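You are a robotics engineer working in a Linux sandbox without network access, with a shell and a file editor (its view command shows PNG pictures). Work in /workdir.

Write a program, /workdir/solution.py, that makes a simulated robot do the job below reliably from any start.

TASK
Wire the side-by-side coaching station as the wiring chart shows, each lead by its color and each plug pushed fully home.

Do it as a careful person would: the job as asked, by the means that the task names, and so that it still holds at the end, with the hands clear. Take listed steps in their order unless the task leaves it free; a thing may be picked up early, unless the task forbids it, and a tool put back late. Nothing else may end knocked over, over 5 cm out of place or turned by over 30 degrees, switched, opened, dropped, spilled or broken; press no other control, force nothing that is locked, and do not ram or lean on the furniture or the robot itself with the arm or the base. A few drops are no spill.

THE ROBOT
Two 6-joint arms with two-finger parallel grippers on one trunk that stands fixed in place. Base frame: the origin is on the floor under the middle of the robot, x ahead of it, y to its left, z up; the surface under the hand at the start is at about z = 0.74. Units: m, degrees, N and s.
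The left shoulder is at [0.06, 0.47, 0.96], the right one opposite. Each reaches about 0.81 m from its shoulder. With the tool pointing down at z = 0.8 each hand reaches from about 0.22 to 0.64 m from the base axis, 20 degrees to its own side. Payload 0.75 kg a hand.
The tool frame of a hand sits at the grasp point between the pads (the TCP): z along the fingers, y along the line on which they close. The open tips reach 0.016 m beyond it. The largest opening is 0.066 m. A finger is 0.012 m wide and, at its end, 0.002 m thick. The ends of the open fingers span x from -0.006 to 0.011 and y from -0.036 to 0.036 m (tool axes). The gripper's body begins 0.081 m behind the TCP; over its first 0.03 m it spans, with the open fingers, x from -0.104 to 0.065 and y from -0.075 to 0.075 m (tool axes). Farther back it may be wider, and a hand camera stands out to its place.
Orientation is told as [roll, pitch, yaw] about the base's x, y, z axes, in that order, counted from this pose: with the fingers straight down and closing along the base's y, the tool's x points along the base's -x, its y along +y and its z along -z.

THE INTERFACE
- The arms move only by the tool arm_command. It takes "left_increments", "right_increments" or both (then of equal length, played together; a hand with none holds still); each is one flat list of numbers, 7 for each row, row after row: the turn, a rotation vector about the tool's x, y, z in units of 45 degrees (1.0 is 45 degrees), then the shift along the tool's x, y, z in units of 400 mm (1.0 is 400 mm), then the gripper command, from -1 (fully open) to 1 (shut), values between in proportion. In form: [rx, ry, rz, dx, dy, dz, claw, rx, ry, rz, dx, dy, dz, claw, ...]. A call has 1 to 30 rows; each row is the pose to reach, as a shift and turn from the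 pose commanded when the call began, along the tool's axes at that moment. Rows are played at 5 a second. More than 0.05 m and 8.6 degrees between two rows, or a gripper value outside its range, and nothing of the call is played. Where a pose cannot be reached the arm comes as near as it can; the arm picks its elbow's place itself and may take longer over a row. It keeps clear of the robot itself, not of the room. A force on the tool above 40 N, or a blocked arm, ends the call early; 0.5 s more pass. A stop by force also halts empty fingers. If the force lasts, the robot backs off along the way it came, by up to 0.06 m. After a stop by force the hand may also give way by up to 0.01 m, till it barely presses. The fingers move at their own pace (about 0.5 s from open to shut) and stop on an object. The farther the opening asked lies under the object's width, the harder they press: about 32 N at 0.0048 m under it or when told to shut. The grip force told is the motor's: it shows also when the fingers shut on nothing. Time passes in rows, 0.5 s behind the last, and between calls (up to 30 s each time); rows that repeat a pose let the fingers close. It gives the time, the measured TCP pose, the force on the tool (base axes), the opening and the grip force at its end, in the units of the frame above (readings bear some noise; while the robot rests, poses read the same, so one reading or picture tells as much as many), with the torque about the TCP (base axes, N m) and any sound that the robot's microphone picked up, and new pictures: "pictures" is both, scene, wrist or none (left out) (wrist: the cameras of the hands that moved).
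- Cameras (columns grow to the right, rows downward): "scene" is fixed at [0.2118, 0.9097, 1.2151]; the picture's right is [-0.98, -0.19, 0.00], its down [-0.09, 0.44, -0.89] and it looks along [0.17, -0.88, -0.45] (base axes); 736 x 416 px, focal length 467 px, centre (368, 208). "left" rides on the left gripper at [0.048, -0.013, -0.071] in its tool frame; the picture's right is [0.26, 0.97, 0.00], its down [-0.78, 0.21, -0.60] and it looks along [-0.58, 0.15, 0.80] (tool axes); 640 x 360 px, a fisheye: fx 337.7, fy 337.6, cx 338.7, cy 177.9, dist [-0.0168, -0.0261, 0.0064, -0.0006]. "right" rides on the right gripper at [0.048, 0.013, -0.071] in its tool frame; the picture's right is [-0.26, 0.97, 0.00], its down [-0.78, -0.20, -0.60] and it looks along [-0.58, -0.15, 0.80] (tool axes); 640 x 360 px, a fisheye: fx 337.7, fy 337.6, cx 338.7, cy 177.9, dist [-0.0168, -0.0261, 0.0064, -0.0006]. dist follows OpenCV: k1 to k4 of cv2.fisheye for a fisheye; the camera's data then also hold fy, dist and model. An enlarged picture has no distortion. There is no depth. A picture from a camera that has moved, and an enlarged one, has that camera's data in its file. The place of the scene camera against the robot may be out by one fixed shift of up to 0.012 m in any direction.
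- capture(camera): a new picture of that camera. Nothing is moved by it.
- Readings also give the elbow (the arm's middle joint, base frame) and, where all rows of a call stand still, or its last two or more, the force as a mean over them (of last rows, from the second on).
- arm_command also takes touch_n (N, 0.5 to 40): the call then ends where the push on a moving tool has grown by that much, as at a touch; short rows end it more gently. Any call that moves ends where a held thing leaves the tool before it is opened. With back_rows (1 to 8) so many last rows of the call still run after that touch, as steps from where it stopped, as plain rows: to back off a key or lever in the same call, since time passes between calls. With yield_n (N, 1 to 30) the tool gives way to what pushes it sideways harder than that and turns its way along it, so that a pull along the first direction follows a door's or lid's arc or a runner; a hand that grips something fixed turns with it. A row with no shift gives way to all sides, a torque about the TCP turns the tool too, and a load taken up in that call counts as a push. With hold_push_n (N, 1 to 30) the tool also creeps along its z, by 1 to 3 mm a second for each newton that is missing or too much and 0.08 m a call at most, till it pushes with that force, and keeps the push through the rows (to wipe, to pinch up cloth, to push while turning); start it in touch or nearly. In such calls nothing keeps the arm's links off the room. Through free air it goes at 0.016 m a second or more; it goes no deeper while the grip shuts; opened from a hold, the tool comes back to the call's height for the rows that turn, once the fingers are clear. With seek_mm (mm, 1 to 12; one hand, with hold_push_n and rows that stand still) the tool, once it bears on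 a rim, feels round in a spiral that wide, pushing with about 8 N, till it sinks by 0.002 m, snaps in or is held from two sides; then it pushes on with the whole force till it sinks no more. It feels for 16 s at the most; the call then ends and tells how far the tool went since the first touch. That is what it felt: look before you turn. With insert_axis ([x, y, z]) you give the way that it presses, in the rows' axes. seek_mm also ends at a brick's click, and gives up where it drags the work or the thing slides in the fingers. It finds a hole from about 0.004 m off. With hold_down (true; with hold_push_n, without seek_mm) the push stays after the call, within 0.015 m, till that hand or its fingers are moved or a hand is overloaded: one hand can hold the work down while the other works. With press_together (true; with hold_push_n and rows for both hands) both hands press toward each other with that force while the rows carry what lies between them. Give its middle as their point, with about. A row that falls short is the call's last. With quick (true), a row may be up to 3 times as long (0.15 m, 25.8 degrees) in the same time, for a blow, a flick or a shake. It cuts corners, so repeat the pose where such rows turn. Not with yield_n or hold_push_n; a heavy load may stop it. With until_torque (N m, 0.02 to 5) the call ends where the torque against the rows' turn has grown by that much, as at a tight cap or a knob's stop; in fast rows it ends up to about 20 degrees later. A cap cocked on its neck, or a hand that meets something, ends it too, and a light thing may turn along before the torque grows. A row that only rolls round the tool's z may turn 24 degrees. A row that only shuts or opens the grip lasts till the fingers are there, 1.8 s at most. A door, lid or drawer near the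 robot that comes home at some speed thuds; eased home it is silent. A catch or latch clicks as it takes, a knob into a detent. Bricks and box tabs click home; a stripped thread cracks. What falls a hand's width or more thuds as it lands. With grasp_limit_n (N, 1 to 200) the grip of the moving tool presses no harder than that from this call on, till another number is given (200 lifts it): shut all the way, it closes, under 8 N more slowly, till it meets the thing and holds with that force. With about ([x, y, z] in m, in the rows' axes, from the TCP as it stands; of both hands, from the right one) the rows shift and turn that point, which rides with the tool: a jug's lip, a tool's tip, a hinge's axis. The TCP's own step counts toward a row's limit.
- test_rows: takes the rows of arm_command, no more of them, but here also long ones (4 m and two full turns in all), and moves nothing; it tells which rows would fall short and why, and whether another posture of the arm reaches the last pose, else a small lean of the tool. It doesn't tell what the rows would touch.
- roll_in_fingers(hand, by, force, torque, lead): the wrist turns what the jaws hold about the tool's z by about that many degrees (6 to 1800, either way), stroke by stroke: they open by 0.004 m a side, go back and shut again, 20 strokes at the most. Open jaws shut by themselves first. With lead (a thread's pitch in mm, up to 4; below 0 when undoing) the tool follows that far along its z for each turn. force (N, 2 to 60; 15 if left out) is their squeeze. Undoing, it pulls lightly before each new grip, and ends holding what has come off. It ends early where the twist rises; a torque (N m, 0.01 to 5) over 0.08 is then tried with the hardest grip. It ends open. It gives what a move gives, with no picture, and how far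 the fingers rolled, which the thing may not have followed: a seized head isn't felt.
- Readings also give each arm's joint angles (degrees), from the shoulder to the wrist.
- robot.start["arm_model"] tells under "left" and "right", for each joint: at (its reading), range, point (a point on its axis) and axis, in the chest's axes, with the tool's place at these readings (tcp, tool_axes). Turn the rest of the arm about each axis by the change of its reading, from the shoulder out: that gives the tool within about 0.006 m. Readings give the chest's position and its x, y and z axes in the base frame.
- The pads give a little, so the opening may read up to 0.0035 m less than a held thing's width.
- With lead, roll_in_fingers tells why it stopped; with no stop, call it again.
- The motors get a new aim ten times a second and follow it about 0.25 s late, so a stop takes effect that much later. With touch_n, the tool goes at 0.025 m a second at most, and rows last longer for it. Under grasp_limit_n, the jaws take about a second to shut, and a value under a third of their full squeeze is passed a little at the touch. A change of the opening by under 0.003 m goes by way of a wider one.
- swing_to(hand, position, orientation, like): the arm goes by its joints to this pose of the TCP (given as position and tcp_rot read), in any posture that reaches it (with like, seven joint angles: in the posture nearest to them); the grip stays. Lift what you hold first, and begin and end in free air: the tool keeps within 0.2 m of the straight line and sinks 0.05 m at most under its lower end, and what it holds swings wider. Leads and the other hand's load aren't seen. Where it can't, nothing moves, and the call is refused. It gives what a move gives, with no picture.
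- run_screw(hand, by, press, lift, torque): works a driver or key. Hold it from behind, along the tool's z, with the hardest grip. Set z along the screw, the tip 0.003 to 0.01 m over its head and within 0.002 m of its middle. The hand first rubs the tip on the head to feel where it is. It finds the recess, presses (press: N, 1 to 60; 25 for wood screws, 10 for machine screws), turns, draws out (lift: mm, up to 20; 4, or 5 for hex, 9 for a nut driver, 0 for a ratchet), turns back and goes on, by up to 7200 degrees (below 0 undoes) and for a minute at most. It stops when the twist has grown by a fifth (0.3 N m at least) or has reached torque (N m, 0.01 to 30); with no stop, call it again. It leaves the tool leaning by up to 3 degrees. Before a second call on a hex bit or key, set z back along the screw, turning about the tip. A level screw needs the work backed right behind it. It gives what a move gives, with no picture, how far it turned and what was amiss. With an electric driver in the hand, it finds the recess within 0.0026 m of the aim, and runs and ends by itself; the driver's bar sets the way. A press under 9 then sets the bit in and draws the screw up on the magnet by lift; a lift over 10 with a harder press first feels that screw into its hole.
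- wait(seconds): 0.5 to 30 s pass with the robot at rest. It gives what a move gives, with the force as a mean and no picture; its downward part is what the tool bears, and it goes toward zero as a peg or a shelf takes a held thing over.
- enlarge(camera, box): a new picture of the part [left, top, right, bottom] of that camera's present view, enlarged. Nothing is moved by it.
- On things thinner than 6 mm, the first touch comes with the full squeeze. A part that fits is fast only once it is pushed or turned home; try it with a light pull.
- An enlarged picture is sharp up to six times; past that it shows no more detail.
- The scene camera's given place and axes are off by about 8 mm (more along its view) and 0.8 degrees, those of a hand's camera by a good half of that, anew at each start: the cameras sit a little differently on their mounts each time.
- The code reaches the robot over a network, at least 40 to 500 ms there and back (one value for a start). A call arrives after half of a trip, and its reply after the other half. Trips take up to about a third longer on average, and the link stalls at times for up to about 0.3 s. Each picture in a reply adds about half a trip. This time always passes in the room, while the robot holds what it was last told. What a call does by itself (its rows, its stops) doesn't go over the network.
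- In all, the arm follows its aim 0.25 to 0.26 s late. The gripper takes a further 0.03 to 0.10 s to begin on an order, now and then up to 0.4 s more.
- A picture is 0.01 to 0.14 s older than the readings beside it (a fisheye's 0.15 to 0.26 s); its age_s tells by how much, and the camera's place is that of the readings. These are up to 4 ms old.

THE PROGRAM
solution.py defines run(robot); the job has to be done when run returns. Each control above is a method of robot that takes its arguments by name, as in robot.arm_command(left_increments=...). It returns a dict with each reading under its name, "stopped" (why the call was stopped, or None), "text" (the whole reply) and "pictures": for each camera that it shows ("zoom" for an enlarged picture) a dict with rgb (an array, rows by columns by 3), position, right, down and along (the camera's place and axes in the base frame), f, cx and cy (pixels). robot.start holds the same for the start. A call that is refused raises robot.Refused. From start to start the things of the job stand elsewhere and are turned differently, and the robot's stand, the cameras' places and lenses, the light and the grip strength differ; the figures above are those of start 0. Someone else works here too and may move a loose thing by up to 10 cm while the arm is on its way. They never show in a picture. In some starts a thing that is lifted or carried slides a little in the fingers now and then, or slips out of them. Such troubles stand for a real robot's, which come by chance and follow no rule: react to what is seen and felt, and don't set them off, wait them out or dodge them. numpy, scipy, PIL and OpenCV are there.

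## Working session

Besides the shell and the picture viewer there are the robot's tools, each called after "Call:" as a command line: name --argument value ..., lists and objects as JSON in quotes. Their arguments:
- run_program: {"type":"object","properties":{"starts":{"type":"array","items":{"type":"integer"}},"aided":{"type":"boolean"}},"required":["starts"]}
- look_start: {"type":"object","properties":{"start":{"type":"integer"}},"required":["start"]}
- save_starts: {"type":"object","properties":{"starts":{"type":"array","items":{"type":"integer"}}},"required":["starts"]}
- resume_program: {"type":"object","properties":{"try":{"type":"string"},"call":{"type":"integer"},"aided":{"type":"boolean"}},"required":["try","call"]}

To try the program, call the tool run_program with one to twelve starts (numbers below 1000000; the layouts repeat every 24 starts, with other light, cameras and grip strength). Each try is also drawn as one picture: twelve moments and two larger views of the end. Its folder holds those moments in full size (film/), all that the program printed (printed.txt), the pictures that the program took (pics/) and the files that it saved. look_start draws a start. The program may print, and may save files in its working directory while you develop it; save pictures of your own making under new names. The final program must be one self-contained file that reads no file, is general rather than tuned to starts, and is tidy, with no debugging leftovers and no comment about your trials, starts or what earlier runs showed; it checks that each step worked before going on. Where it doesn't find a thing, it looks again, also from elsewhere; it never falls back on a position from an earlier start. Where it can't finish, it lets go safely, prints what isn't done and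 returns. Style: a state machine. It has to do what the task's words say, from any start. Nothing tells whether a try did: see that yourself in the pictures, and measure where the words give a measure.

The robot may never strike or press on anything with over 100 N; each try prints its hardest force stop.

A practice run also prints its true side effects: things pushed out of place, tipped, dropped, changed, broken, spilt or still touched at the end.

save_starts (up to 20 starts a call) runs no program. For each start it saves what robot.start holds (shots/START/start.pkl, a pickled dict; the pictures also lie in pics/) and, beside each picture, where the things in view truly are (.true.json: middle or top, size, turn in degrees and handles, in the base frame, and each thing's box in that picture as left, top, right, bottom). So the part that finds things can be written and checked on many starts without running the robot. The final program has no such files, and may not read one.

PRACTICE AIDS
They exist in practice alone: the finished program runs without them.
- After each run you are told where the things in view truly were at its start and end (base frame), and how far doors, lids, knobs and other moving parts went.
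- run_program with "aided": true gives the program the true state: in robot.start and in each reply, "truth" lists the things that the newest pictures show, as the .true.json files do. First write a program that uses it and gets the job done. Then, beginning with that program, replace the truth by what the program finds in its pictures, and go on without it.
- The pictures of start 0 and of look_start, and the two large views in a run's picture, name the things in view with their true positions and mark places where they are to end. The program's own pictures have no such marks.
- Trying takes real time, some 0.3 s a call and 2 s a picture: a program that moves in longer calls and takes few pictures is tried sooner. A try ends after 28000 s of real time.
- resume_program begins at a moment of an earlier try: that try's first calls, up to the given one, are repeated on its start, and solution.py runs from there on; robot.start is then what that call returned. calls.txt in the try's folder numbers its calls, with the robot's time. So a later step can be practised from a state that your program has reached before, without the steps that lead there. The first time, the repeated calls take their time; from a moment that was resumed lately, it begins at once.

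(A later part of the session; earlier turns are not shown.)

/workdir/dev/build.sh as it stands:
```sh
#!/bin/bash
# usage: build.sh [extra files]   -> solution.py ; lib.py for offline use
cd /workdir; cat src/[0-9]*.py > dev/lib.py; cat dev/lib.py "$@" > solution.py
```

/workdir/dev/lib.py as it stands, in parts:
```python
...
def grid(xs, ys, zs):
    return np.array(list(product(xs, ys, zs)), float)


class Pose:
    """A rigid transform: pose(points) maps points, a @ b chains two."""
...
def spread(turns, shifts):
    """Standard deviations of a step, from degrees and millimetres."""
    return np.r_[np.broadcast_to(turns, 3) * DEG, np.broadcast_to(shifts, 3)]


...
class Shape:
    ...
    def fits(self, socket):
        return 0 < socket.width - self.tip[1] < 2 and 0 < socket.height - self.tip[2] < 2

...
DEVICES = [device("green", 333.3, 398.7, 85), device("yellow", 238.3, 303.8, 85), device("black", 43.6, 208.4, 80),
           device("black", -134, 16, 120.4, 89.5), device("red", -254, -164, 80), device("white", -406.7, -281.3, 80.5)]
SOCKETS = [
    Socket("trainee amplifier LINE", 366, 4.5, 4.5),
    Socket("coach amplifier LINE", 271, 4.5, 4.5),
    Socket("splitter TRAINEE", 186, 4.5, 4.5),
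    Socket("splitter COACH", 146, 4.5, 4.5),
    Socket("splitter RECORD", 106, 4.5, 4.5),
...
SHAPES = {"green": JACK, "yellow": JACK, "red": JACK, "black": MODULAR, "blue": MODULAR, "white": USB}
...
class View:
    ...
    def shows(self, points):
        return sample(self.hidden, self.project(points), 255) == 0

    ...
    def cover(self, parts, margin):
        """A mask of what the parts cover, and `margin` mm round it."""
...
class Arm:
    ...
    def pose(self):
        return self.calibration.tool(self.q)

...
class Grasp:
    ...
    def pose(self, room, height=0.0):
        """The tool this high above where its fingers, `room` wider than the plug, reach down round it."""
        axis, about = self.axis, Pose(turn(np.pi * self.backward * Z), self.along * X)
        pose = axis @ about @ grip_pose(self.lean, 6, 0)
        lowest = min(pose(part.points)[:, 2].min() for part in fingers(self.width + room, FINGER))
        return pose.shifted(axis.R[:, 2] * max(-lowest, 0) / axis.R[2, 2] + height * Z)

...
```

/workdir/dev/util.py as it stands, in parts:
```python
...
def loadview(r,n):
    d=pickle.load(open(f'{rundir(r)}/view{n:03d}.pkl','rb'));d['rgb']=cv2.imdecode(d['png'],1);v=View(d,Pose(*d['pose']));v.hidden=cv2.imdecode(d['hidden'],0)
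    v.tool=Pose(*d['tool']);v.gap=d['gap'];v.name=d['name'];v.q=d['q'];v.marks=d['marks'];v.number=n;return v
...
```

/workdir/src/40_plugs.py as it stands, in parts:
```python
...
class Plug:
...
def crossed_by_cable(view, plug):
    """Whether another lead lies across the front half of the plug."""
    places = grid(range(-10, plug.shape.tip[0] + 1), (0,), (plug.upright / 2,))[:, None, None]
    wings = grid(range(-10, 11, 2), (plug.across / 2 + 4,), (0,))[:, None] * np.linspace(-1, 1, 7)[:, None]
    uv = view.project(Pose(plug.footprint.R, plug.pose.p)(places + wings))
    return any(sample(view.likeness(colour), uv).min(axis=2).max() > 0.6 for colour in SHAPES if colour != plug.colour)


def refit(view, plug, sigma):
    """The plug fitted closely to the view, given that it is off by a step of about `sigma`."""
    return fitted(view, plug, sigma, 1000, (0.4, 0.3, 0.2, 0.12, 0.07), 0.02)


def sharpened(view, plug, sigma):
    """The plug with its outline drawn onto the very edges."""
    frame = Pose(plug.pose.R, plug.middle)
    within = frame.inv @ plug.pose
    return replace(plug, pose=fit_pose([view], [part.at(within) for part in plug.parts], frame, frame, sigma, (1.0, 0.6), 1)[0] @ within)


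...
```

```bash
cd /workdir; cat src/60_arm.py src/30_station.py src/35_chart.py
```

```text
OPEN = 66.0
JOINT_LAG = np.radians([0.15, 0.5, 0.42, 0.1, 0.2, 0.15])  # how far a joint comes to rest behind its command
LAG_PER_TORQUE = np.radians([0, 0.085, 0, 0, 0, 0])
PLATE = np.array([(-500, -900, 0), (186, 900, 840)])  # the robot's own plate, in the base frame
MOVED = np.radians([0.15, 0.2, 0.25, 0.3, 0.3, 0.3])


class Interrupted(Exception):
    """A move ended early or could not be made."""


@lru_cache(maxsize=None)
def hand_points(opening):
    """Points all over the hand, in the tool's axes."""
    pieces = HAND + [part.points for part in fingers(opening, FINGER, KNUCKLE, CARRIAGE)]
    share = np.linspace(0, 1, 7)[:, None, None, None]
    return np.unique(np.vstack([(share * p[:, None] + (1 - share) * p).reshape(-1, 3) for p in pieces]).round(1), axis=0)


def fisheye_pixels(picture, rays):
    intrinsics = np.array([[picture["f"], 0, picture["cx"]], [0, picture["fy"], picture["cy"]], [0, 0, 1]])
    flat = (rays[:, :2] / np.maximum(rays[:, 2:], 1e-3))[None]
    return cv2.fisheye.distortPoints(flat, intrinsics, np.array(picture["dist"], float))[0]


class Arm:
    """One arm with its gripper and camera. Poses are the tool's true ones in the station's frame."""

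    def __init__(self, robot, name, station):
        self.robot, self.name, self.side = robot, name, 1 if name == "left" else -1
        chest = Pose(turn(rotvec(np.array(robot.start["chest axes"]).T)), 1000 * np.array(robot.start["chest position"]))
        self.linkage = Linkage(robot.start["arm_model"][name], chest)
        self.lens = robot.start["pictures"][name]
        self.read(robot.start)
        self.aim, self.aim_doubt, self.opening = self.reading, 4.0, OPEN
        self.told_mount = self.reading.inv @ camera_pose(self.lens)
        self.calibration = Calibration(self.linkage, station.inv, self.told_mount)
        self.finger_views = []

    def read(self, reply):
        turned = Rotation.from_euler("xyz", reply[self.name + "_tcp_rot"], degrees=True).as_matrix()
        self.reading = Pose(turned @ TOOL_DOWN, 1000 * np.array(reply[self.name + "_position"]))
        told = np.radians(reply[self.name + "_joint angles"])[self.linkage.used]
        self.q = self.linkage.inverse(self.reading, told)[0]
        self.gap = 1000 * reply[self.name + "_finger_gap"]
        self.force = np.array(reply[self.name + "_force"])
        self.reply = reply

    @property
    def pose(self):
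        return self.calibration.tool(self.q)

    @property
    def thickness(self):
        """The width of what the fingers hold, allowing for the pads' give."""
        return self.gap + 1.2

    @property
    def mount(self):
        return self.calibration.mount

    def lag(self, q):
        return JOINT_LAG + LAG_PER_TORQUE * abs(self.linkage.weight_torques(q))

    def posture(self, pose):
        """The joint readings for a pose, with the elbow up and the wrist bent down, or None out of reach."""
        local = self.calibration.base.inv @ pose
        x, y, _ = local(-200 * Z) - self.linkage.points[1]
        waist = -self.side * np.arctan2(y, x)
        twist = waist + self.side * np.arctan2(-local.R[0, 1], local.R[1, 1])
        q, miss = self.calibration.joints(pose, np.array([waist, 0.4, 1.5, 0, 1.2, twist]))
        q = wrap(q)
        within = np.all((q > self.linkage.limits[:, 0]) & (q < self.linkage.limits[:, 1]))
        return q if miss < 1 and within and q[4] > 0 else None

    def strain(self, pose):
        """How awkward the posture for a pose is: 0 at ease, infinite where it should not be taken."""
        hand = (self.calibration.base.inv @ pose)(hand_points(30))
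        q = self.posture(pose) if np.linalg.norm(hand - np.clip(hand, *PLATE), axis=1).min() > 5 else None
        if q is None:
            return np.inf
        shoulder, (elbow, forearm, wrist, twist) = q[1] / DEG, abs(q[2:]) / DEG
        shares = np.array([ramp(shoulder, 61, 68.5), ramp(elbow, 60, 32), ramp(elbow, 135, 160), ramp(forearm, 30, 90),
                           ramp(wrist, 32, 11), ramp(wrist, 105, 120), ramp(twist, 155, 169)])
        return np.sum(shares ** 2) if shares.max() < 1 else np.inf

    def rows(self, aims):
        rows = [np.r_[self.aim.step_to(aim) / spread(45, 400), 1 - 2 * min(self.opening / OPEN, 1)] for aim in aims]
        return {self.name + "_increments": np.ravel(rows).tolist()}

    def can_reach(self, pose):
        """Asks the robot itself whether it gets from here to a pose nearby."""
        aim = self.linkage.forward(self.calibration.joints(pose, self.q)[0])[0]
        return "fall short" not in self.robot.test_rows(**self.rows([aim]))["text"]

    def play(self, aims, **options):
        """Commands a row for each aim, a pose as the readings give it. Returns why it was stopped, if it was."""
        for first in range(0, len(aims), 30):
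            batch = aims[first:first + 30]
            self.read(self.robot.arm_command(**self.rows(batch), **options))
            line, self.aim = [self.aim] + batch, batch[-1]
            if "on the row's line" in self.reply["text"]:
                passed = [a.moved(a.step_to(b) * k) for a, b in zip(line, batch) for k in np.linspace(0, 1, 20)]
                self.aim, self.aim_doubt = min(passed, key=lambda aim: np.linalg.norm(aim.p - self.reading.p)), 2.0
            elif "now the measured" in self.reply["text"] or np.any(abs(self.aim.step_to(self.reading)) > spread(12, 70)):
                self.aim, self.aim_doubt = self.reading, 4.0
            trace(self, options)  #DEV
            if self.reply["stopped"]:
                return self.reply["stopped"]
        return None

    def follow_aim(self, before):
        """After a free move, corrects the belief of where the command lies by how far each joint trails it."""
        command, moved, lag = self.linkage.inverse(self.aim, self.q)[0], self.q - before, self.lag(self.q)
        trail = command - self.q
        usual = np.where(abs(moved) > MOVED, np.sign(moved) * lag, np.clip(trail, -1.2 * lag, 1.2 * lag))
        gain = 1.0 if abs(usual - trail).max() > 2 * DEG else self.aim_doubt / (self.aim_doubt + 1)
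        self.aim, self.aim_doubt = self.linkage.forward(command + gain * (usual - trail))[0], gain + 0.6

    def way(self, start, end, pace):
        """The aims between two postures: the tool goes straight and turns as the joints would turn it."""
        first, last = self.linkage.forward(start)[0], self.linkage.forward(end)[0]
        count = 1
        while True:
            shares = np.arange(1, count + 1) / count
            aims = [Pose(self.linkage.forward(start + k * (end - start))[0].R, first.p + k * (last.p - first.p)) for k in shares]
            steps = np.array([a.step_to(b) for a, b in zip([first] + aims, aims)]) / spread(8.2, 47)
            excess = np.linalg.norm(steps.reshape(-1, 3), axis=1).max() / pace
            if excess <= 1:
                return aims
            count = int(count * excess) + 1

    def go(self, *poses, pace=1.0, rest=0, free=True):
        """Moves through poses, commanding each joint beyond its goal by the lag that it will keep."""
        aims, goal, command = [], self.q, self.linkage.inverse(self.aim, self.q)[0]
        for pose in poses:
            before, goal, start = goal, self.posture(pose), command
            if goal is None:
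                raise Interrupted("out of reach")
            command = goal + self.lag(goal) * np.clip((goal - before) / (0.06 * DEG), -1, 1)
            aims += self.way(start, command, pace)
        stopped = self.play(aims + aims[-1:] * rest)
        if stopped:
            raise Interrupted(stopped)
        if free:
            self.follow_aim(before)
        note("      go", (goal - self.q) / DEG, self.pose.p - pose.p)  #DEV

    def fly(self, pose, height=120, pace=1.0):
        """Moves to a pose by a way on which the whole hand keeps this high above the table."""
        def raised(low):
            return low.shifted(max(height - low(hand_points(OPEN))[:, 2].min(), 0) * Z)

        if np.all(abs(self.pose.step_to(pose)) < spread(12, 25)):
            return self.go(pose, pace=0.5, rest=1)
        ends = [raised(end) for end in (self.pose, pose) if raised(end).p[2] > end.p[2] + 5]
        return self.go(*[end for end in ends if self.posture(end) is not None], pose, pace=pace, rest=2)

    def park(self):
        self.fly(self.calibration.base @ Pose(tool_axes(0, 0), (310, self.side * 470, TABLE_HEIGHT + 220)))

    def grip(self, opening):
        """Moves the fingers, and again if a stop halted them."""
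        self.opening = opening
        if self.play([self.aim] * 2):
            self.play([self.aim.shifted(0.5 * Z)] * 2)

    def shift(self, *shifts):
        """Shifts the command through these offsets, as far as the arm can follow."""
        corners = np.vstack([np.zeros(3), *shifts]) @ self.calibration.base.R
        self.play([self.aim.shifted(offset) for a, b in zip(corners, corners[1:])
                   for offset in np.linspace(a, b, 2 + int(np.linalg.norm(b - a) / 18))[1:]])

    def push(self, force, seek):
        """Pushes toward the devices, feeling for a hole, and eases off again. Tells whether something snapped in."""
        start = self.reading
        self.play([self.aim] * 6, hold_push_n=force, seek_mm=seek, insert_axis=self.pose.R[0].tolist())
        snapped = "snap" in self.reply["text"].partition("heard:")[2].split("\n")[0]
        if not self.reply["stopped"]:
            self.aim, self.aim_doubt = self.aim.shifted(self.reading.p - start.p - self.force[0] / 3 * X), 4.0
        for _ in range(3):
            if self.force[0] < -8:
                self.shift(self.force[0] / 4 * X)
        return snapped

    def look(self, point, radius):
        """An enlarged view of what lies within `radius` of a point."""
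        camera = self.pose @ self.mount
        corners = fisheye_pixels(self.lens, camera.inv(point) + radius * grid((-1, 1), (-1, 1), (0,)))
        size = np.array(self.lens["rgb"].shape[1::-1])
        box = np.r_[np.clip(corners.min(axis=0), 0, size - 60), np.clip(corners.max(axis=0), 60, size)]
        picture = self.robot.enlarge(camera=self.name, box=np.round(box).astype(int).tolist())["pictures"]["zoom"]
        view = View(picture, camera)
        view.hidden = view.cover([part.at(self.pose) for part in fingers(self.gap, FINGER, KNUCKLE)], 0.7)
        view.built = view.cover(DEVICES, 2.0)
        keep(self, view, picture, self.reply.get("truth"))  #DEV
        return view

    def look_at_held(self, point, radius):
        """A view of what the fingers hold, of which only the one on the camera's side hides anything."""
        view = self.look(point, radius)
        near = [part.at(self.pose) for part in fingers(self.gap, FINGER, KNUCKLE) if self.side * part.points[0, 1] < 0]
        view.hidden, view.built = view.cover(near, 0.7), view.hidden
        return view

    def find_mount(self):
        """Finds the camera's true place on the hand from its views of the open fingers, adding one with this background."""
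        view = self.look(self.pose((0, 0, 5)), 62)
        view.pose, view.hidden, view.built = Pose(), 0 * view.hidden, view.hidden | view.built
        self.finger_views.append(view)
        parts, sigma = [part.at(self.told_mount.inv) for part in fingers(self.gap, FINGER)], spread(0.4, (4, 4, 8))
        guesses = [Match(view, parts, Pose(p=depth * Z), (1, 3), 3).search(sigma, 2000)[0] for depth in (-7, 7)]
        fits = [fit_pose(self.finger_views, parts, guess, Pose(), sigma, (2, 1, 0.5, 0.4), 2)
                for guess in guesses + [self.mount.inv @ self.told_mount]]
        pose, _, found = max(fits, key=lambda fit: fit[2])
        self.calibration.mount = self.told_mount @ pose.inv
        self.calibration.solve()
        note("mount", self.name, self.mount.p, found)  #DEV
        return found > 0.7

    def learn_from(self, view, focus):
        """Corrects the view's pose against the devices, and the calibration with it. Tells whether it could."""
        doubt = self.calibration.doubt(self.q, focus)
        guess = view.pose  #DEV
        covariance = locate_view(view, focus, doubt)
        note("    learn", self.name, doubt / spread(1, 1), covariance is not None and Pose(p=focus).step_to(view.pose @ guess.inv @ Pose(p=focus)) / spread(1, 1))  #DEV
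        if covariance is not None:
            self.calibration.learn(self.q, view.pose, focus, covariance)
            view.built = view.cover(DEVICES, 2.0)
        return covariance is not None

    def viewing(self, point, heading, dip, distance):
        """The tool's pose from which the camera sees a point just past the fingertips."""
        ray = unit(np.array([24.0, 0.0, 16.0]) - self.mount.p)
        R = tool_axes(0, np.arccos(-ray[0]) - dip)
        R = turn((heading - np.arctan2(*(R @ ray)[1::-1])) * Z) @ R
        return Pose(R, point - R @ (self.mount.p + distance * ray))


# ---------------------------------------------------------------- finding the station

def socket_pattern(socket, step):
    """A socket seen from the front: dark hole, grey bevel, pale rim, thin dark line, face."""
    half = np.array([socket.width, socket.height]) / 2
    y, z = np.meshgrid(*(np.arange(-n, n + 1) * step for n in np.ceil((half + 4.5) / step)))
    if socket.width == socket.height:
        out = np.hypot(y, z) - half[0]
    else:
        out = np.maximum(abs(y) - half[0], abs(z) - half[1])
    shades = np.interp(out, (-0.2, 0.2, 0.6, 1.0, 2.7, 3.05, 3.4), (0.1, 0.65, 0.65, 1, 1, socket.face / 2, socket.face))
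    return cv2.GaussianBlur(shades.astype(np.float32), (0, 0), 1.0)


def peak_of(scores):
    """The highest score and its place, in cells (column, row) from the middle."""
    inner = scores[1:-1, 1:-1]
    row, column = np.add(np.unravel_index(inner.argmax(), inner.shape), 1)
    trios = np.array([scores[row, column - 1:column + 2], scores[row - 1:row + 2, column]])
    fine = 0.5 * (trios[:, 2] - trios[:, 0]) / np.maximum(2 * trios[:, 1] - trios[:, 0] - trios[:, 2], 1e-6)
    return scores[row, column], (column, row) + np.clip(fine, -1, 1) - (np.array(scores.shape[::-1]) - 1) / 2


def correlation(patch, seen, pattern):
    """The normalised correlation of the pattern with the seen part of the patch, at each shift."""
    def total(image, weights):
        return cv2.matchTemplate(image * seen, weights, cv2.TM_CCORR)

    count = total(1, pattern ** 0) + 1e-3
    patch_mean, pattern_mean = total(patch, pattern ** 0) / count, total(1, pattern) / count
    patch_spread = total(patch ** 2, pattern ** 0) / count - patch_mean ** 2
    pattern_spread = total(1, pattern ** 2) / count - pattern_mean ** 2
    shared = total(patch, pattern) / count - patch_mean * pattern_mean
    return shared / np.sqrt(abs(patch_spread * pattern_spread) + 1e-7) * ramp(count / pattern.size, 0.3, 0.5)


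def find_socket(view, socket, reach):
    """Where on the front face the view shows this socket, or None if it is not seen empty."""
    step = 0.2
    pattern = socket_pattern(socket, step)
    cells = np.array(pattern.shape[::-1]) // 2 + int(reach / step) + 2
    y, z = np.meshgrid(*(np.arange(-n, n + 1) * step for n in cells))
    uv = view.project(socket.centre + y[..., None] * Y + z[..., None] * Z)
    seen = np.float32(sample(view.hidden, uv, 255) == 0)
    score, (dy, dz) = peak_of(correlation(sample(view.image, uv).min(axis=2), seen, pattern))
    return socket.centre + step * (dy * Y + dz * Z) if score > 0.8 else None


def socket_clues(view, reach):
    clues = [np.zeros((0, 8))]
    for socket in SOCKETS:
        place = find_socket(view, socket, reach) if view.shows(socket.centre + grid((0,), (-3, 3), (-3, 3))).any() else None
        if place is not None:
            planes = view.planes(view.project([place, place]), np.eye(2))
            clues.append(np.c_[[socket.centre] * 2, planes, (40, 40)])
    return np.vstack(clues)


def locate_view(view, focus, sigma):
    """Corrects the view's pose, which is off by a step of about `sigma` at `focus`, against the devices.

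    Returns the covariance of that step, or None if the devices were not found.
    """
    guess, frame, doubt = view.pose, Pose(p=focus), sigma[3:].max() + 150 * sigma[:3].max()
    if doubt > 3:
        found = Match(view, [part.at(frame.inv) for part in DEVICES], frame, (3, 9), 12).search(sigma, 3000)[0]
        view.pose = frame @ found.inv @ guess
    for reach in (5, 3.5, 2, 1.2, 0.8) if doubt > 1.5 else (2, 1.2, 0.8):
        edges, sockets = view.edge_clues(DEVICES, 3, reach), socket_clues(view, 1.5 * reach)
        prior = view.pose @ guess.inv @ frame
        found, covariance = solve_pose(np.vstack([edges, sockets]), frame, prior, 2 * sigma, reach / 5)
        view.pose = frame @ found.inv @ view.pose
    matched = np.sum((edges[:, 7] > 0.3) & (abs(misfit(edges)) < 0.5))
    note("      located", matched, len(edges), np.sum(abs(misfit(sockets)) < 0.5), len(sockets))  #DEV
    if matched + 3 * np.sum(abs(misfit(sockets)) < 0.5) > max(0.35 * len(edges), 14):
        return covariance
    view.pose = guess
    return None


def find_station(picture):
    """The station's rough pose in the base frame, from a picture of the scene camera."""
    view = View(picture, camera_pose(picture))
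    pose = Match(view, DEVICES, Pose(p=(520, 0, TABLE_HEIGHT)), (6, 20), 20).search(spread((0.3, 0.3, 7), (60, 60, 3)), 6000)[0]
    pose = Match(view, DEVICES, pose, (4, 10), 12).search(spread((0.5, 0.5, 2), (12, 20, 5)), 2000)[0]
    return Pose(turn(pose.heading * Z), np.r_[pose.p[:2], TABLE_HEIGHT])


# ---------------------------------------------------------------- reading the chart

# The chart's frame: y to the left and z up its face. It draws the devices as blocks, with a wire under each used socket.
CHART_BLOCKS = [Part(colour, grid((0,), sides, (-60, 61))) for colour, sides in (
    ("green", (169, 210)), ("yellow", (119, 159)), ("black", (21, 111)), ("black", (-71, 13)), ("red", (-131, -79)))]
CHART_WIRES = np.array([(0, y, -68) for y in (189, 140, 96, 76, 55, 35, -11, -47, -94, -116, -153, -173, -194)], float)
INKS = {"green": (0.3, 0.65, 0.4), "yellow": (1, 0.85, 0.25), "red": (0.85, 0.3, 0.25), "blue": (0.25, 0.45, 0.85),
        "black": (0.2, 0.2, 0.2), "white": (0.95, 0.95, 0.95)}
BEHIND_DEVICES = Pose(turn(30 * DEG * Y), (262, 0, 177))


def find_chart(view, guess, sigma):
    """The chart's pose, or None if the view does not show it."""
    pose = Match(view, CHART_BLOCKS, guess, (4, 9), 14).search(sigma, 6000)[0]
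    pose, score = Match(view, CHART_BLOCKS, pose, (2, 4), 7).search(spread(3, (15, 5, 6)), 2000)
    pose, _, found = fit_pose([view], CHART_BLOCKS, pose, pose, spread(4, 20), (4, 3, 2, 1.5), 4)
    note("chart", pose.p, rotvec(pose.R) / DEG, score, found)  #DEV
    return pose if found > 0.5 else None


def wire_colour(view, chart, place):
    """The colour of the wire drawn at this place, or None where the paper is blank."""
    def across(offsets):
        points = place + grid((0,), offsets, range(-2, 3))
        return sample(view.image, view.project(chart(points))).reshape(-1, 5, 3).mean(axis=1)

    offsets, paper = np.arange(-7, 7.5, 0.5), np.percentile(across(range(-14, 15)), 85, axis=0)
    inked = offsets[(across(offsets) / paper).min(axis=1) < 0.85]
    if len(inked) < 2:
        return None
    ink = across((inked[0] + inked[-1]) / 2 + np.array([-0.5, 0, 0.5])).mean(axis=0) / paper
    note("   wire", ink, inked[0], inked[-1])  #DEV
    return min(INKS, key=lambda colour: np.linalg.norm(ink - INKS[colour]))


def read_wiring(view, chart):
    """The colour for each wired socket, or None unless every wire has two ends at sockets that its plugs fit."""
    colours = [wire_colour(view, chart, place) for place in CHART_WIRES]
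    wiring = {socket: colour for socket, colour in zip(SOCKETS, colours) if colour}
    sound = all(colours.count(colour) == 2 and SHAPES[colour].fits(socket) for socket, colour in wiring.items())
    return wiring if sound and set(wiring.values()) == set(SHAPES) and view.shows(chart(CHART_WIRES)).all() else None
```

```bash
cd /workdir; cat src/50_kin.py; cd dev; cat util.py h5.py t11.py
```

```text
# ---------------------------------------------------------------- the arms

TOOL_DOWN = np.diag([-1.0, 1.0, -1.0])
LINK_WEIGHTS = (0.0, 7.8, 2.9, 3.9, 2.5, 6.9)


def tool_axes(heading, lean, roll=0.0):
    """The hand from above, its camera behind, the fingertips leaning ahead along `heading`."""
    return turn(heading * Z) @ turn(roll * X) @ turn(-lean * Y) @ TOOL_DOWN


def camera_pose(picture):
    axes = np.array([picture["right"], picture["down"], picture["along"]]).T
    return Pose(turn(rotvec(axes)), 1000 * np.array(picture["position"]))


class Linkage:
    """The six moving joints of an arm, in the base frame."""

    def __init__(self, model, chest):
        self.used = np.flatnonzero(np.linalg.norm(model["axis"], axis=1) > 0.5)
        self.axes = unit(np.array(model["axis"])[self.used]) @ chest.R.T
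        self.points = chest(1000 * np.array(model["point"])[self.used])
        self.rest = np.radians(model["at"])[self.used]
        self.limits = np.radians(model["range"])[self.used]
        self.tool = chest @ Pose(turn(rotvec(np.array(model["tool_axes"]).T)), 1000 * np.array(model["tcp"]))

    def forward(self, q):
        """The tool's pose, the joints' points, and the tool's turn and shift per turn of each joint."""
        link, axes, points = Pose(), [], []
        for axis, point, R in zip(self.axes, self.points, turn(self.axes * (q - self.rest)[:, None])):
            axes.append(link.R @ axis)
            points.append(link(point))
            link = link @ Pose(R, point - R @ point)
        tool, points = link @ self.tool, np.array(points)
        return tool, points, np.c_[axes, np.cross(axes, tool.p - points)].T

    def inverse(self, pose, q):
        """The joint angles near q that give the pose, and by how many mm they miss it."""
        lever = np.array([200, 200, 200, 1, 1, 1])
        for _ in range(25):
            tool, _, jacobian = self.forward(q)
            miss = lever * np.r_[rotvec(pose.R @ tool.R.T), pose.p - tool.p]
            if np.linalg.norm(miss) < 0.005:
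                break
            slopes = lever[:, None] * jacobian
            step = np.linalg.solve(slopes.T @ slopes + 25 * np.eye(6), slopes.T @ miss)
            q = q + step / max(1, abs(step).max() / 0.5)
        return q, np.linalg.norm(miss)

    def weight_torques(self, q):
        """The torque (N m) that the arm's own weight puts on each joint."""
        tool, points, jacobian = self.forward(q)
        middles = np.array([points[0], (points[1] + 2 * points[2]) / 3, (2 * points[2] + points[4]) / 3,
                            (points[2] + 3 * points[4]) / 4, tool((0, 0, -140)), tool((-20, 0, -95))])
        weights = np.triu(np.broadcast_to(LINK_WEIGHTS, (6, 6)))
        levers = (weights @ middles - weights.sum(axis=1)[:, None] * points) / 1000
        return np.sum(np.cross(levers, -Z) * jacobian[:3].T, axis=1)


def twists(axes, points, focus):
    """The turn, and the shift at `focus`, per turn about each of these axes."""
    return np.c_[axes, np.cross(axes, focus - points)].T


class Calibration:
    """Where the tool truly is in the station's frame, learnt from views of the devices.

    The unknowns come in sixes: a step of the base, the joints' zeros, their sag per N m, a step of the tool.
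    """
    DOUBTS = np.r_[spread((0.08, 0.08, 2), (15, 15, 3)), np.radians([0.01, 0.7, 0.7, 2, 2.3, 3]),
                   np.radians([0.01, 0.04, 0.15, 0.3, 0.5, 1]), spread(0.35, 0.7)]
    USUAL_SAG = np.radians([0, 0, 0.13, 0.8, 0.5, 0])
    SCATTER = spread(0.12, 0.5)

    def __init__(self, linkage, base, mount):
        self.linkage, self.first_base, self.mount = linkage, base, mount
        self.values, self.covariance, self.sightings = np.zeros(24), np.diag(self.DOUBTS ** 2), []

    @property
    def base(self):
        return Pose().moved(self.values[:6]) @ self.first_base

    def bend(self, q):
        return self.values[6:12] + (self.USUAL_SAG + self.values[12:18]) * self.linkage.weight_torques(q)

    def tool(self, q):
        return self.base @ self.linkage.forward(q + self.bend(q))[0].moved(self.values[18:])

    def joints(self, tool, near):
        """The joint readings, near these, at which the tool has this pose, and by how many mm they miss."""
        q, miss = self.linkage.inverse(self.base.inv @ tool @ Pose().moved(self.values[18:]).inv, near)
        return q - self.bend(q - self.bend(q)), miss

    def slopes(self, q, focus):
        """The tool's turn, and shift at `focus`, per change of each unknown."""
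        tool, points, jacobian = self.linkage.forward(q + self.values[6:12])
        tool, joints = self.base @ tool, twists(jacobian[:3].T @ self.base.R.T, self.base(points), focus)
        return np.hstack([twists(np.eye(3), 0, focus), np.eye(6)[:, 3:], joints, joints * self.linkage.weight_torques(q),
                          twists(tool.R.T, tool.p, focus), np.eye(6)[:, 3:] @ tool.R])

    def doubt(self, q, focus):
        slopes = self.slopes(q, focus)
        return np.sqrt(np.diag(slopes @ self.covariance @ slopes.T) + self.SCATTER ** 2)

    def learn(self, q, camera, focus, covariance):
        trust = np.linalg.inv(4 * covariance + np.diag(self.SCATTER ** 2))
        self.sightings.append((q, camera, Pose(p=focus), trust))
        self.solve()

    def solve(self):
        for tolerance in (1e6, 1e3, 30, 30) if len(self.sightings) < 8 else (30,):
            normal, pull = np.diag(self.DOUBTS ** -2), -self.values / self.DOUBTS ** 2
            for q, camera, frame, trust in self.sightings:
                miss, slopes = frame.step_to(camera @ (self.tool(q) @ self.mount).inv @ frame), self.slopes(q, frame.p)
                weighted = slopes.T @ trust / (1 + miss @ trust @ miss / tolerance)
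                normal, pull = normal + weighted @ slopes, pull + weighted @ miss
            self.covariance = np.linalg.inv(normal)
            self.values = self.values + self.covariance @ pull


import sys;sys.path.insert(0,'/workdir/dev')
from lib import *
import lib,pickle,glob,json,time
from mont import mont
np.set_printoptions(precision=2,suppress=True,linewidth=200)
def loadpic(f):
    j=json.load(open(f[:-4]+'.json'));j['rgb']=cv2.imread(f)[:,:,::-1].copy();return j
def campose(j): return Pose(Rotation.from_matrix(np.array([j['right'],j['down'],j['along']]).T).as_matrix(),np.array(j['position'])*1000)
MOUNT={'left':Pose(Rotation.from_matrix(np.array([[.256,.967,0],[-.775,.206,-.597],[-.577,.153,.802]]).T).as_matrix(),(48,-13,-71)),
 'right':Pose(Rotation.from_matrix(np.array([[-.256,.967,0],[-.775,-.206,-.597],[-.577,-.153,.802]]).T).as_matrix(),(48,13,-71))}
def draw(v,parts,im=None,col=(255,0,255),spacing=1,gamma=1):
    if im is None: im=(255*(v.rgb[:,:,::-1]/255)**gamma).astype('u1').copy()
    for c,p,n in v.outline(parts,spacing):
        for u in v.project(p): cv2.circle(im,tuple(np.int32((u-.5)*16)),10,col,-1,cv2.LINE_AA,4)
    return im
ST={0:(-.72,474.81,-14.83),17:(-1.01,579.58,30.16),21:(.03,430.31,36.85),8:(.09,483.96,-112.55),9:(-.2,529.04,38.52),6:(.37,582.14,41.86)}
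def station(s): return Pose(turn(ST[s][0]*DEG*Z),(*ST[s][1:],740.2))
def true_plugs(s):
    o={}
    for c in ('scene','left','right'):
        for t in json.load(open(f'/workdir/shots/{s%24}/pics/000_{c}.true.json'))['things']:
            if 'plug' in t['name']: o[tuple(t['centre'])]=t
    return list(o.values())
def rundir(r): return sorted(glob.glob(f'/workdir/runs/*{r}'))[-1]
def loadview(r,n):
    d=pickle.load(open(f'{rundir(r)}/view{n:03d}.pkl','rb'));d['rgb']=cv2.imdecode(d['png'],1);v=View(d,Pose(*d['pose']));v.hidden=cv2.imdecode(d['hidden'],0)
    v.tool=Pose(*d['tool']);v.gap=d['gap'];v.name=d['name'];v.q=d['q'];v.marks=d['marks'];v.number=n;return v
def loadtrace(r):
    o=[]
    with open(rundir(r)+'/trace.pkl','rb') as f:
        while f.peek(1): o.append(pickle.load(f))
    return o
def crop(v,p,size,n=380):
    u=v.project(p);k=n/(size*v.pixels_per_mm(p));A=np.array([[k,0,n/2-k*u[0]+k/2-.5],[0,k,n/2-k*u[1]+k/2-.5]])
    return View(dict(rgb=cv2.warpAffine(v.rgb,A,(n,n),flags=cv2.INTER_CUBIC),f=v.f*k,cx=n/2+k*(v.centre[0]-u[0]),cy=n/2+k*(v.centre[1]-u[1])),v.pose)
from ds import *
from multiprocessing import Pool
D=[r for r in dataset(sys.argv[1]) if all('err' in r.get(k,{}) for k in('align','pushed')) and 'lifted' in r and r.get('snap')]
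def near(v): v.hidden=v.cover([p.at(v.tool) for p in fingers(v.gap,FINGER,KNUCKLE) if p.points[:,1].mean()*(v.tool.inv(v.pose.p))[1]>0],.7);v.built=0*v.built;return v
def one(r):
    tr=loadtrace(r['run']);k=min(tr,key=lambda x:abs(x[1]-r['gripped']['t']));held=Pose(k[7],k[8]).inv@r['gripped']['pose']
    vl=near(loadview(r['run'],r['lifted']['views'][0]));va=loadview(r['run'],r['align']['views'][0]);mount=vl.tool.inv@vl.pose;va.tool=va.pose@mount.inv;near(va)
    c=r['c'];L=SHAPES[c].tip[0];mid=(L-36)/2*X;e=r['pushed'];m=e['pose'](mid)+e['err'];s=min(SOCKETS,key=lambda s:abs(s.y-m[1]));off=m-s.centre-mid
    a=r['align'];yaw=(float(a['yaw'])-float(e['yaw'])+90)%180-90;tip=a['pose'](mid)+a['err']-off+(L+36)/2*np.array([1,yaw*DEG,-a['pitch']*DEG])
    out=[(va.tool@held)(L*X),a['pose'](L*X)];sc=[]
    p=held_plug(vl,Plug(c,vl.tool@held),.04);sc+=[x.score for x in TUNE['last']];h2=vl.tool.inv@p.pose;out.append((va.tool@h2)(L*X))
    p2=held_plug(va,Plug(c,va.tool@h2),.08);sc+=[x.score for x in TUNE['last']];out.append(p2.pose(L*X))
    b=r['before'];yaw=(float(b['yaw'])-float(e['yaw'])+90)%180-90;bt=b['pose'](mid)+b['err']-off+(L+36)/2*np.array([1,yaw*DEG,-b['pitch']*DEG])-s.centre
    return np.array(out)-tip,sc,bt,b['pose'](L*X)-s.centre,judged(vl,p).score
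if __name__=='__main__':
  cv2.setNumThreads(1);TUNE.update(eval('dict(%s)'%sys.argv[2]));R=Pool(2).map(one,D);E=np.array([r[0] for r in R]);S=np.array([r[1] for r in R])
  for c in('white','black','red green yellow'):
    k=np.array([d['c'] in c for d in D]);print(c,k.sum())
    for i,n in enumerate(('grip','old','lift','lift+align')): print('  ',n,'mean',E[k,i].mean(0),'sd',E[k,i].std(0),'max',abs(E[k,i,1:]).max(0))
    print('   slipped-kept',np.percentile(S[k,1]-S[k,0],(50,90,100)),np.percentile(S[k,3]-S[k,2],(50,90,100)),'kept',np.percentile(S[k,0],(0,10,50)),np.percentile(S[k,2],(0,10,50)))
  B=np.array([r[2] for r in R]);C=np.array([r[3] for r in R]);print('true before',B.mean(0),B.std(0),'believed',C.mean(0),C.std(0),'diff',(B-C).mean(0),(B-C).std(0))
from util import *
import os
class R: pass
ST.update({4:(0,581,88),3:(0,535,80),15:(0,533,-12),22:(0,535,-25)})
lib.note=lambda *a:print('   ',*[np.round(x,1) if isinstance(x,(float,np.ndarray)) else x for x in a]) if a[0] in('order','grasp') else 0
for s in (0,3,4,17,21,22):
    r=R();r.start=pickle.load(open(f'/workdir/shots/{s}/start.pkl','rb'));lib.find_station=lambda p:station(s);J=Job(r);t=J.table
    J.wiring={k:c for k,c in zip(SOCKETS,'green yellow green yellow red black black blue red white white blue'.split())}
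    for n in range(13,18):
        v=loadview(f'011_start{s}',n);v.built=v.cover(DEVICES,2.0);t.update(v,SHAPES)
    print('start',s)
    for k in range(6):
        t0=time.time();J.choose();nx=J.choose_grasp();print('  ',J.colour,nx.__name__,J.socket and J.socket.name,round(time.time()-t0,1))
        if J.grasp:
            g=J.grasp;a=J.arm=g.arm;a.q=a.posture(g.hover);a.gap=12;J.held=replace(g.plug,pose=g.pose(7).inv@g.axis)
            if not J.find_home():
                t0=time.time();p=t.resting_place(J.arms,a,J.held,J.socket,0);print('      rest',p and ((p@J.held.pose).p,(p@J.held.pose).heading/DEG),round(time.time()-t0,1))
            elif abs(J.home.heading)>.01: print('      slant',J.home.heading/DEG)
        for k in J.vacant(J.colour): t.seated[k]=J.colour
```

```bash
cd /workdir; grep -n "def seated_plug" -A12 dev/src_v3/40_plugs.py; grep -n "def refit" -A12 dev/src_v3/40_plugs.py; ls runs | tail -30; cat dev/ds.py; grep -h "seat " runs/014*/log.txt | head -20
```

```text
159:def seated_plug(view, socket, colour):
160-    """The plug as the view shows it in or just in front of this socket; its score is low if there is none."""
161-    plug = refit(view, Plug(colour, Pose(p=socket.centre - 2 * X)), spread((0.1, 1.5, 1), (5, 0.6, 0.6)), 0)
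162-    mark([view], colour, plug.pose); note("seat", plug.score, plug.pose.p - socket.centre, socket.name)  #DEV
163-    return plug
164-
165-
166-def follow_cord(view, plug):
167-    """Places 5 mm apart along a plug's cable, taken to lie on the table, as far as the view shows it."""
168-    boot, place = view.on_level(view.project(plug.pose(np.outer((-BODY_LENGTH, -BODY_LENGTH - BOOT_LENGTH), X))), 2.0)
169-    heading, path, blind = np.arctan2(*(place - boot)[1::-1]), [place], 0
170-    bends, likeness = np.radians(np.arange(-40, 41, 4)), view.likeness(plug.colour) * (view.hidden == 0)
171-    while len(path) < CORD_LENGTH / 5 and blind < 6:
141:def refit(view, plug, sigma, pivot):
142-    """The plug fitted to the view, given that it is off by a step of about `sigma` at x = pivot."""
143-    about = Pose(p=pivot * X)
144-    parts, prior = [part.at(about.inv) for part in plug.parts], plug.pose @ about
145-    pose, score = Match(view, parts, prior, (0.8, 2), 2).search(sigma, 1200, leash=0.03)
146-    pose = fit_pose([view], parts, pose, prior, sigma, (1.5, 1.0, 0.6), 1)[0]
147-    return replace(plug, pose=pose @ about.inv, score=score)
148-
149-
150-def held_plug(view, plug):
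151-    """The plug as the view shows it in the fingers, where it may sit tilted or the wrong way round."""
152-    about, sigma = Pose(p=-BODY_LENGTH / 2 * X), spread((0.1, 5, 1.5), (3, 0.4, 1.3))
153-    tilted = [replace(plug, pose=plug.pose @ about.moved(spread((0, pitch, 0), 0)) @ about.inv) for pitch in (0, -13, 13, 26)]
010_start10
010_start21
010_start5
011_start0
011_start15
011_start16
011_start17
011_start21
011_start22
011_start3
011_start4
012_start0
012_start15
012_start21
012_start22
012_start3
012_start4
013_start21
014_start25
014_start26
014_start28
014_start29
014_start30
014_start31
014_start33
014_start35
014_start37
014_start38
014_start41
014_start44
from util import *
import re
def dataset(pat):
  out=[]
  for d in sorted(glob.glob('/workdir/runs/'+pat)):
    rec=None;views=[]
    for l in open(d+'/log.txt'):
      b=l[7:].split()
      if not b: continue
      if b[0]=='==': views=[]
      if len(b)>2 and b[1]=='view': views.append(int(b[2]))
      if b[:2]==['==','approach']:
        rec=dict(run=d.split('/')[-1],t=float(l[:6]),c=b[2],cord=b[3]=='None',ev=[]);out.append(rec)
      if b[0]=='pose' and rec:
        v=[float(x) for x in re.findall(r'-?\d+\.\d*(?:e[-+]?\d+)?',l[7:])];e=dict(tag=b[1],pose=Pose(turn(np.radians(v[3:6])),v[:3]),views=list(views),t=float(l[:6]));rec['ev'].append(e);rec.setdefault(b[1],e)
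      if b[0]=='TRUTH' and rec:
        err=np.array([float(x) for x in l.split('err [')[1].split(']')[0].split()]);z=eval(l[l.rindex('['):])
        if np.linalg.norm(err)<30: e.update(err=err,pitch=90-int(l.split('tilt ')[1].split()[0]) if 'tilt None' not in l else 90,z=(1000*z[0]-740,1000*z[1]-740),yaw=l.split('yaw ')[1].split()[0])
      if 'hold_push_n' in l and rec: rec.setdefault('snap','snap' in l.partition('heard')[2])
  return [r for r in out if not r['cord']]
1025.0 seat 0.5 [ 0.33  0.17 -0.17] hub VOICE
1025.0 seat 0.51 [ 0.12  0.3  -0.68] hub USB
1027.9 seat 0.58 [-0.31 -0.35 -0.45] console NET
1027.9 seat 0.6 [ 0.27 -0.09 -0.36] recorder INPUT
1031.3 seat 0.43 [ 0.6   0.03 -0.64] console AUDIO
1031.3 seat 0.37 [0.34 0.16 0.01] splitter PHONE
1039.9 seat 0.59 [ 0.22 -0.29 -0.32] splitter TRAINEE
1039.9 seat 0.57 [-0.03 -0.39 -0.09] splitter RECORD
1039.9 seat 0.59 [ 0.09 -0.37 -0.3 ] splitter COACH
1043.1 seat 0.61 [ 1.62 -0.09 -0.2 ] trainee amplifier LINE
1043.1 seat 0.43 [ 0.41 -0.03 -0.31] coach amplifier LINE
 954.0 seat 0.5 [ 0.36  0.   -0.54] hub VOICE
 954.0 seat 0.52 [ 0.3   0.04 -0.48] hub USB
 956.6 seat 0.59 [ 0.4   0.33 -0.28] recorder INPUT
 956.6 seat 0.48 [ 0.43  0.11 -0.34] recorder USB
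 959.7 seat 0.57 [ 1.12  0.03 -0.46] console NET
 959.7 seat 0.56 [ 0.73  0.07 -0.66] console AUDIO
 968.0 seat 0.58 [ 0.15  0.06 -0.51] splitter COACH
 968.0 seat 0.58 [ 0.15 -0.02 -0.14] splitter RECORD
 968.0 seat 0.54 [ 0.27 -0.36 -0.05] splitter PHONE
```

```bash
cd /workdir/dev; cat > h8.py <<'E'
from util import *
from multiprocessing import Pool
V=[]
for d in sorted(glob.glob('/workdir/runs/'+sys.argv[1])):
    st=None
    for l in open(d+'/log.txt'):
        b=l[7:].split()
        if b and b[0]=='==': st=b[1]
        if len(b)>2 and b[1]=='view' and st=='check': V.append((d.split('/')[-1],int(b[2])))
def one(a):
    v=loadview(*a);v.built=v.cover(DEVICES,2.);o=[];used=[]
    for c,R,p in v.marks:
        s=min(SOCKETS,key=lambda s:abs(s.y-p[1]));used.append(s)
        q=refit(v,Plug(c,Pose(p=s.centre-2*X)),spread((0,1.5,1),(5,.6,.6)));r=sharpened(v,q,spread((.1,1.5,1),(5,.6,.6)))
        o.append(('pos',a,c,s.name,p[0],q.score,q.pose.p[0],r.pose.p[0]))
        for c2 in SHAPES:
            if c2!=c and SHAPES[c2].fits(s): o.append(('wrong',a,c2,s.name,0,refit(v,Plug(c2,Pose(p=s.centre-2*X)),spread((0,1.5,1),(5,.6,.6))).score,0,0))
    for s in SOCKETS:
        if s.name in('hub DATA','hub VOICE') and s not in used and v.shows(s.centre+grid((0,-36),(0,),(0,))).all():
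            for c in('white','black','blue'): q=refit(v,Plug(c,Pose(p=s.centre-2*X)),spread((0,1.5,1),(5,.6,.6)));o.append(('neg',a,c,s.name,0,q.score,q.pose.p[0],0))
    return o
if __name__=='__main__':
    cv2.setNumThreads(1);R=sum(Pool(2).map(one,V),[])
    for k in('pos','wrong','neg'):
      for c in SHAPES:
        A=np.array([r[4:] for r in R if r[0]==k and r[2]==c])
        if len(A): print(k,c,len(A),'old x',A[:,0].mean().round(2),A[:,0].std().round(2),'score',np.percentile(A[:,1],(0,10,50,100)),'x',np.percentile(A[:,2],(0,10,50,100)),'sharp',np.percentile(A[:,3],(0,10,50,100)))
    for r in R:
        if r[0]=='pos' and (r[5]<.4 or r[7]<-.7 or r[4]<-.7): print(r)
E
sed -i 's/(plug.upright \/ 2,)/(plug.span(Z) \/ 2,)/' ../src/40_plugs.py; ./build.sh; time python h8.py '014*'
```

```text
pos green 16 old x 0.67 0.59 score [0.54 0.54 0.56 0.59] x [-0.35  0.06  0.67  1.49] sharp [-0.21  0.12  0.82  1.62]
pos yellow 21 old x 0.4 0.41 score [-0.01  0.51  0.53  0.56] x [-0.65 -0.1   0.28  1.4 ] sharp [-0.38  0.02  0.45  1.37]
pos red 24 old x 0.39 0.7 score [0.01 0.52 0.54 0.57] x [-0.35 -0.04  0.35  3.91] sharp [-0.85 -0.22  0.31  4.38]
pos black 19 old x 0.21 0.61 score [0.53 0.6  0.63 0.69] x [-1.4  -1.02  0.    0.64] sharp [-1.43 -1.06  0.23  0.8 ]
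pos blue 18 old x 0.33 0.3 score [0.56 0.58 0.62 0.67] x [-0.42 -0.1   0.18  0.88] sharp [-0.48 -0.37  0.08  0.9 ]
pos white 18 old x -0.35 2.25 score [0.04 0.35 0.57 0.63] x [-0.87 -0.4  -0.17  0.48] sharp [-0.83 -0.41 -0.06  0.29]
wrong green 45 old x 0.0 0.0 score [-0.02  0.27  0.29  0.32] x [0. 0. 0. 0.] sharp [0. 0. 0. 0.]
wrong yellow 40 old x 0.0 0.0 score [-0.02  0.27  0.3   0.33] x [0. 0. 0. 0.] sharp [0. 0. 0. 0.]
wrong red 37 old x 0.0 0.0 score [-0.01  0.27  0.3   0.33] x [0. 0. 0. 0.] sharp [0. 0. 0. 0.]
wrong black 18 old x 0.0 0.0 score [0.55 0.56 0.6  0.65] x [0. 0. 0. 0.] sharp [0. 0. 0. 0.]
wrong blue 19 old x 0.0 0.0 score [0.35 0.36 0.39 0.44] x [0. 0. 0. 0.] sharp [0. 0. 0. 0.]
neg black 2 old x 0.0 0.0 score [0.04 0.07 0.2  0.37] x [-4.5  -3.99 -1.95  0.6 ] sharp [0. 0. 0. 0.]
neg blue 2 old x 0.0 0.0 score [0.03 0.06 0.18 0.33] x [-4.41 -3.9  -1.88  0.66] sharp [0. 0. 0. 0.]
neg white 2 old x 0.0 0.0 score [0.1  0.12 0.19 0.28] x [-2.05 -1.84 -0.99  0.06] sharp [0. 0. 0. 0.]
('pos', ('014_start31', 38), 'red', 'splitter RECORD', np.float64(3.2244283330766996), np.float64(0.013432297007582947), np.float64(3.910914687173498), np.float64(4.378264101578175))
('pos', ('014_start31', 84), 'white', 'hub USB', np.float64(-0.32356279503929175), np.float64(0.04370784847774825), np.float64(-0.8727604179270192), np.float64(-0.5100965631444332))
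('pos', ('014_start31', 85), 'white', 'hub USB', np.float64(-9.597670062169449), np.float64(0.050497615099931954), np.float64(-0.06869564334214373), np.float64(-0.8342826096773166))
('pos', ('014_start37', 56), 'yellow', 'splitter COACH', np.float64(-0.658536570881878), np.float64(-0.009200507140503942), np.float64(-0.6478749379588142), np.float64(-0.38119187843316027))
('pos', ('014_start37', 95), 'red', 'splitter RECORD', np.float64(-0.5753479874482197), np.float64(0.5380136999789584), np.float64(-0.34957614465980247), np.float64(-0.8497625244308189))
('pos', ('014_start41', 102), 'black', 'console AUDIO', np.float64(-1.1544852278887503), np.float64(0.6621802424536891), np.float64(-1.402264305063101), np.float64(-1.4263607159681992))
('pos', ('014_start41', 103), 'black', 'console AUDIO', np.float64(-1.1253663491308044), np.float64(0.6913029242848523), np.float64(-0.9803094033546935), np.float64(-1.0064517015374772))
('pos', ('014_start41', 104), 'black', 'console AUDIO', np.float64(-0.8877755187629016), np.float64(0.6207137852154776), np.float64(-1.1662451957919546), np.float64(-1.2919439686979164))
real	0m13.162s
user	0m22.697s
sys	0m0.591s
```

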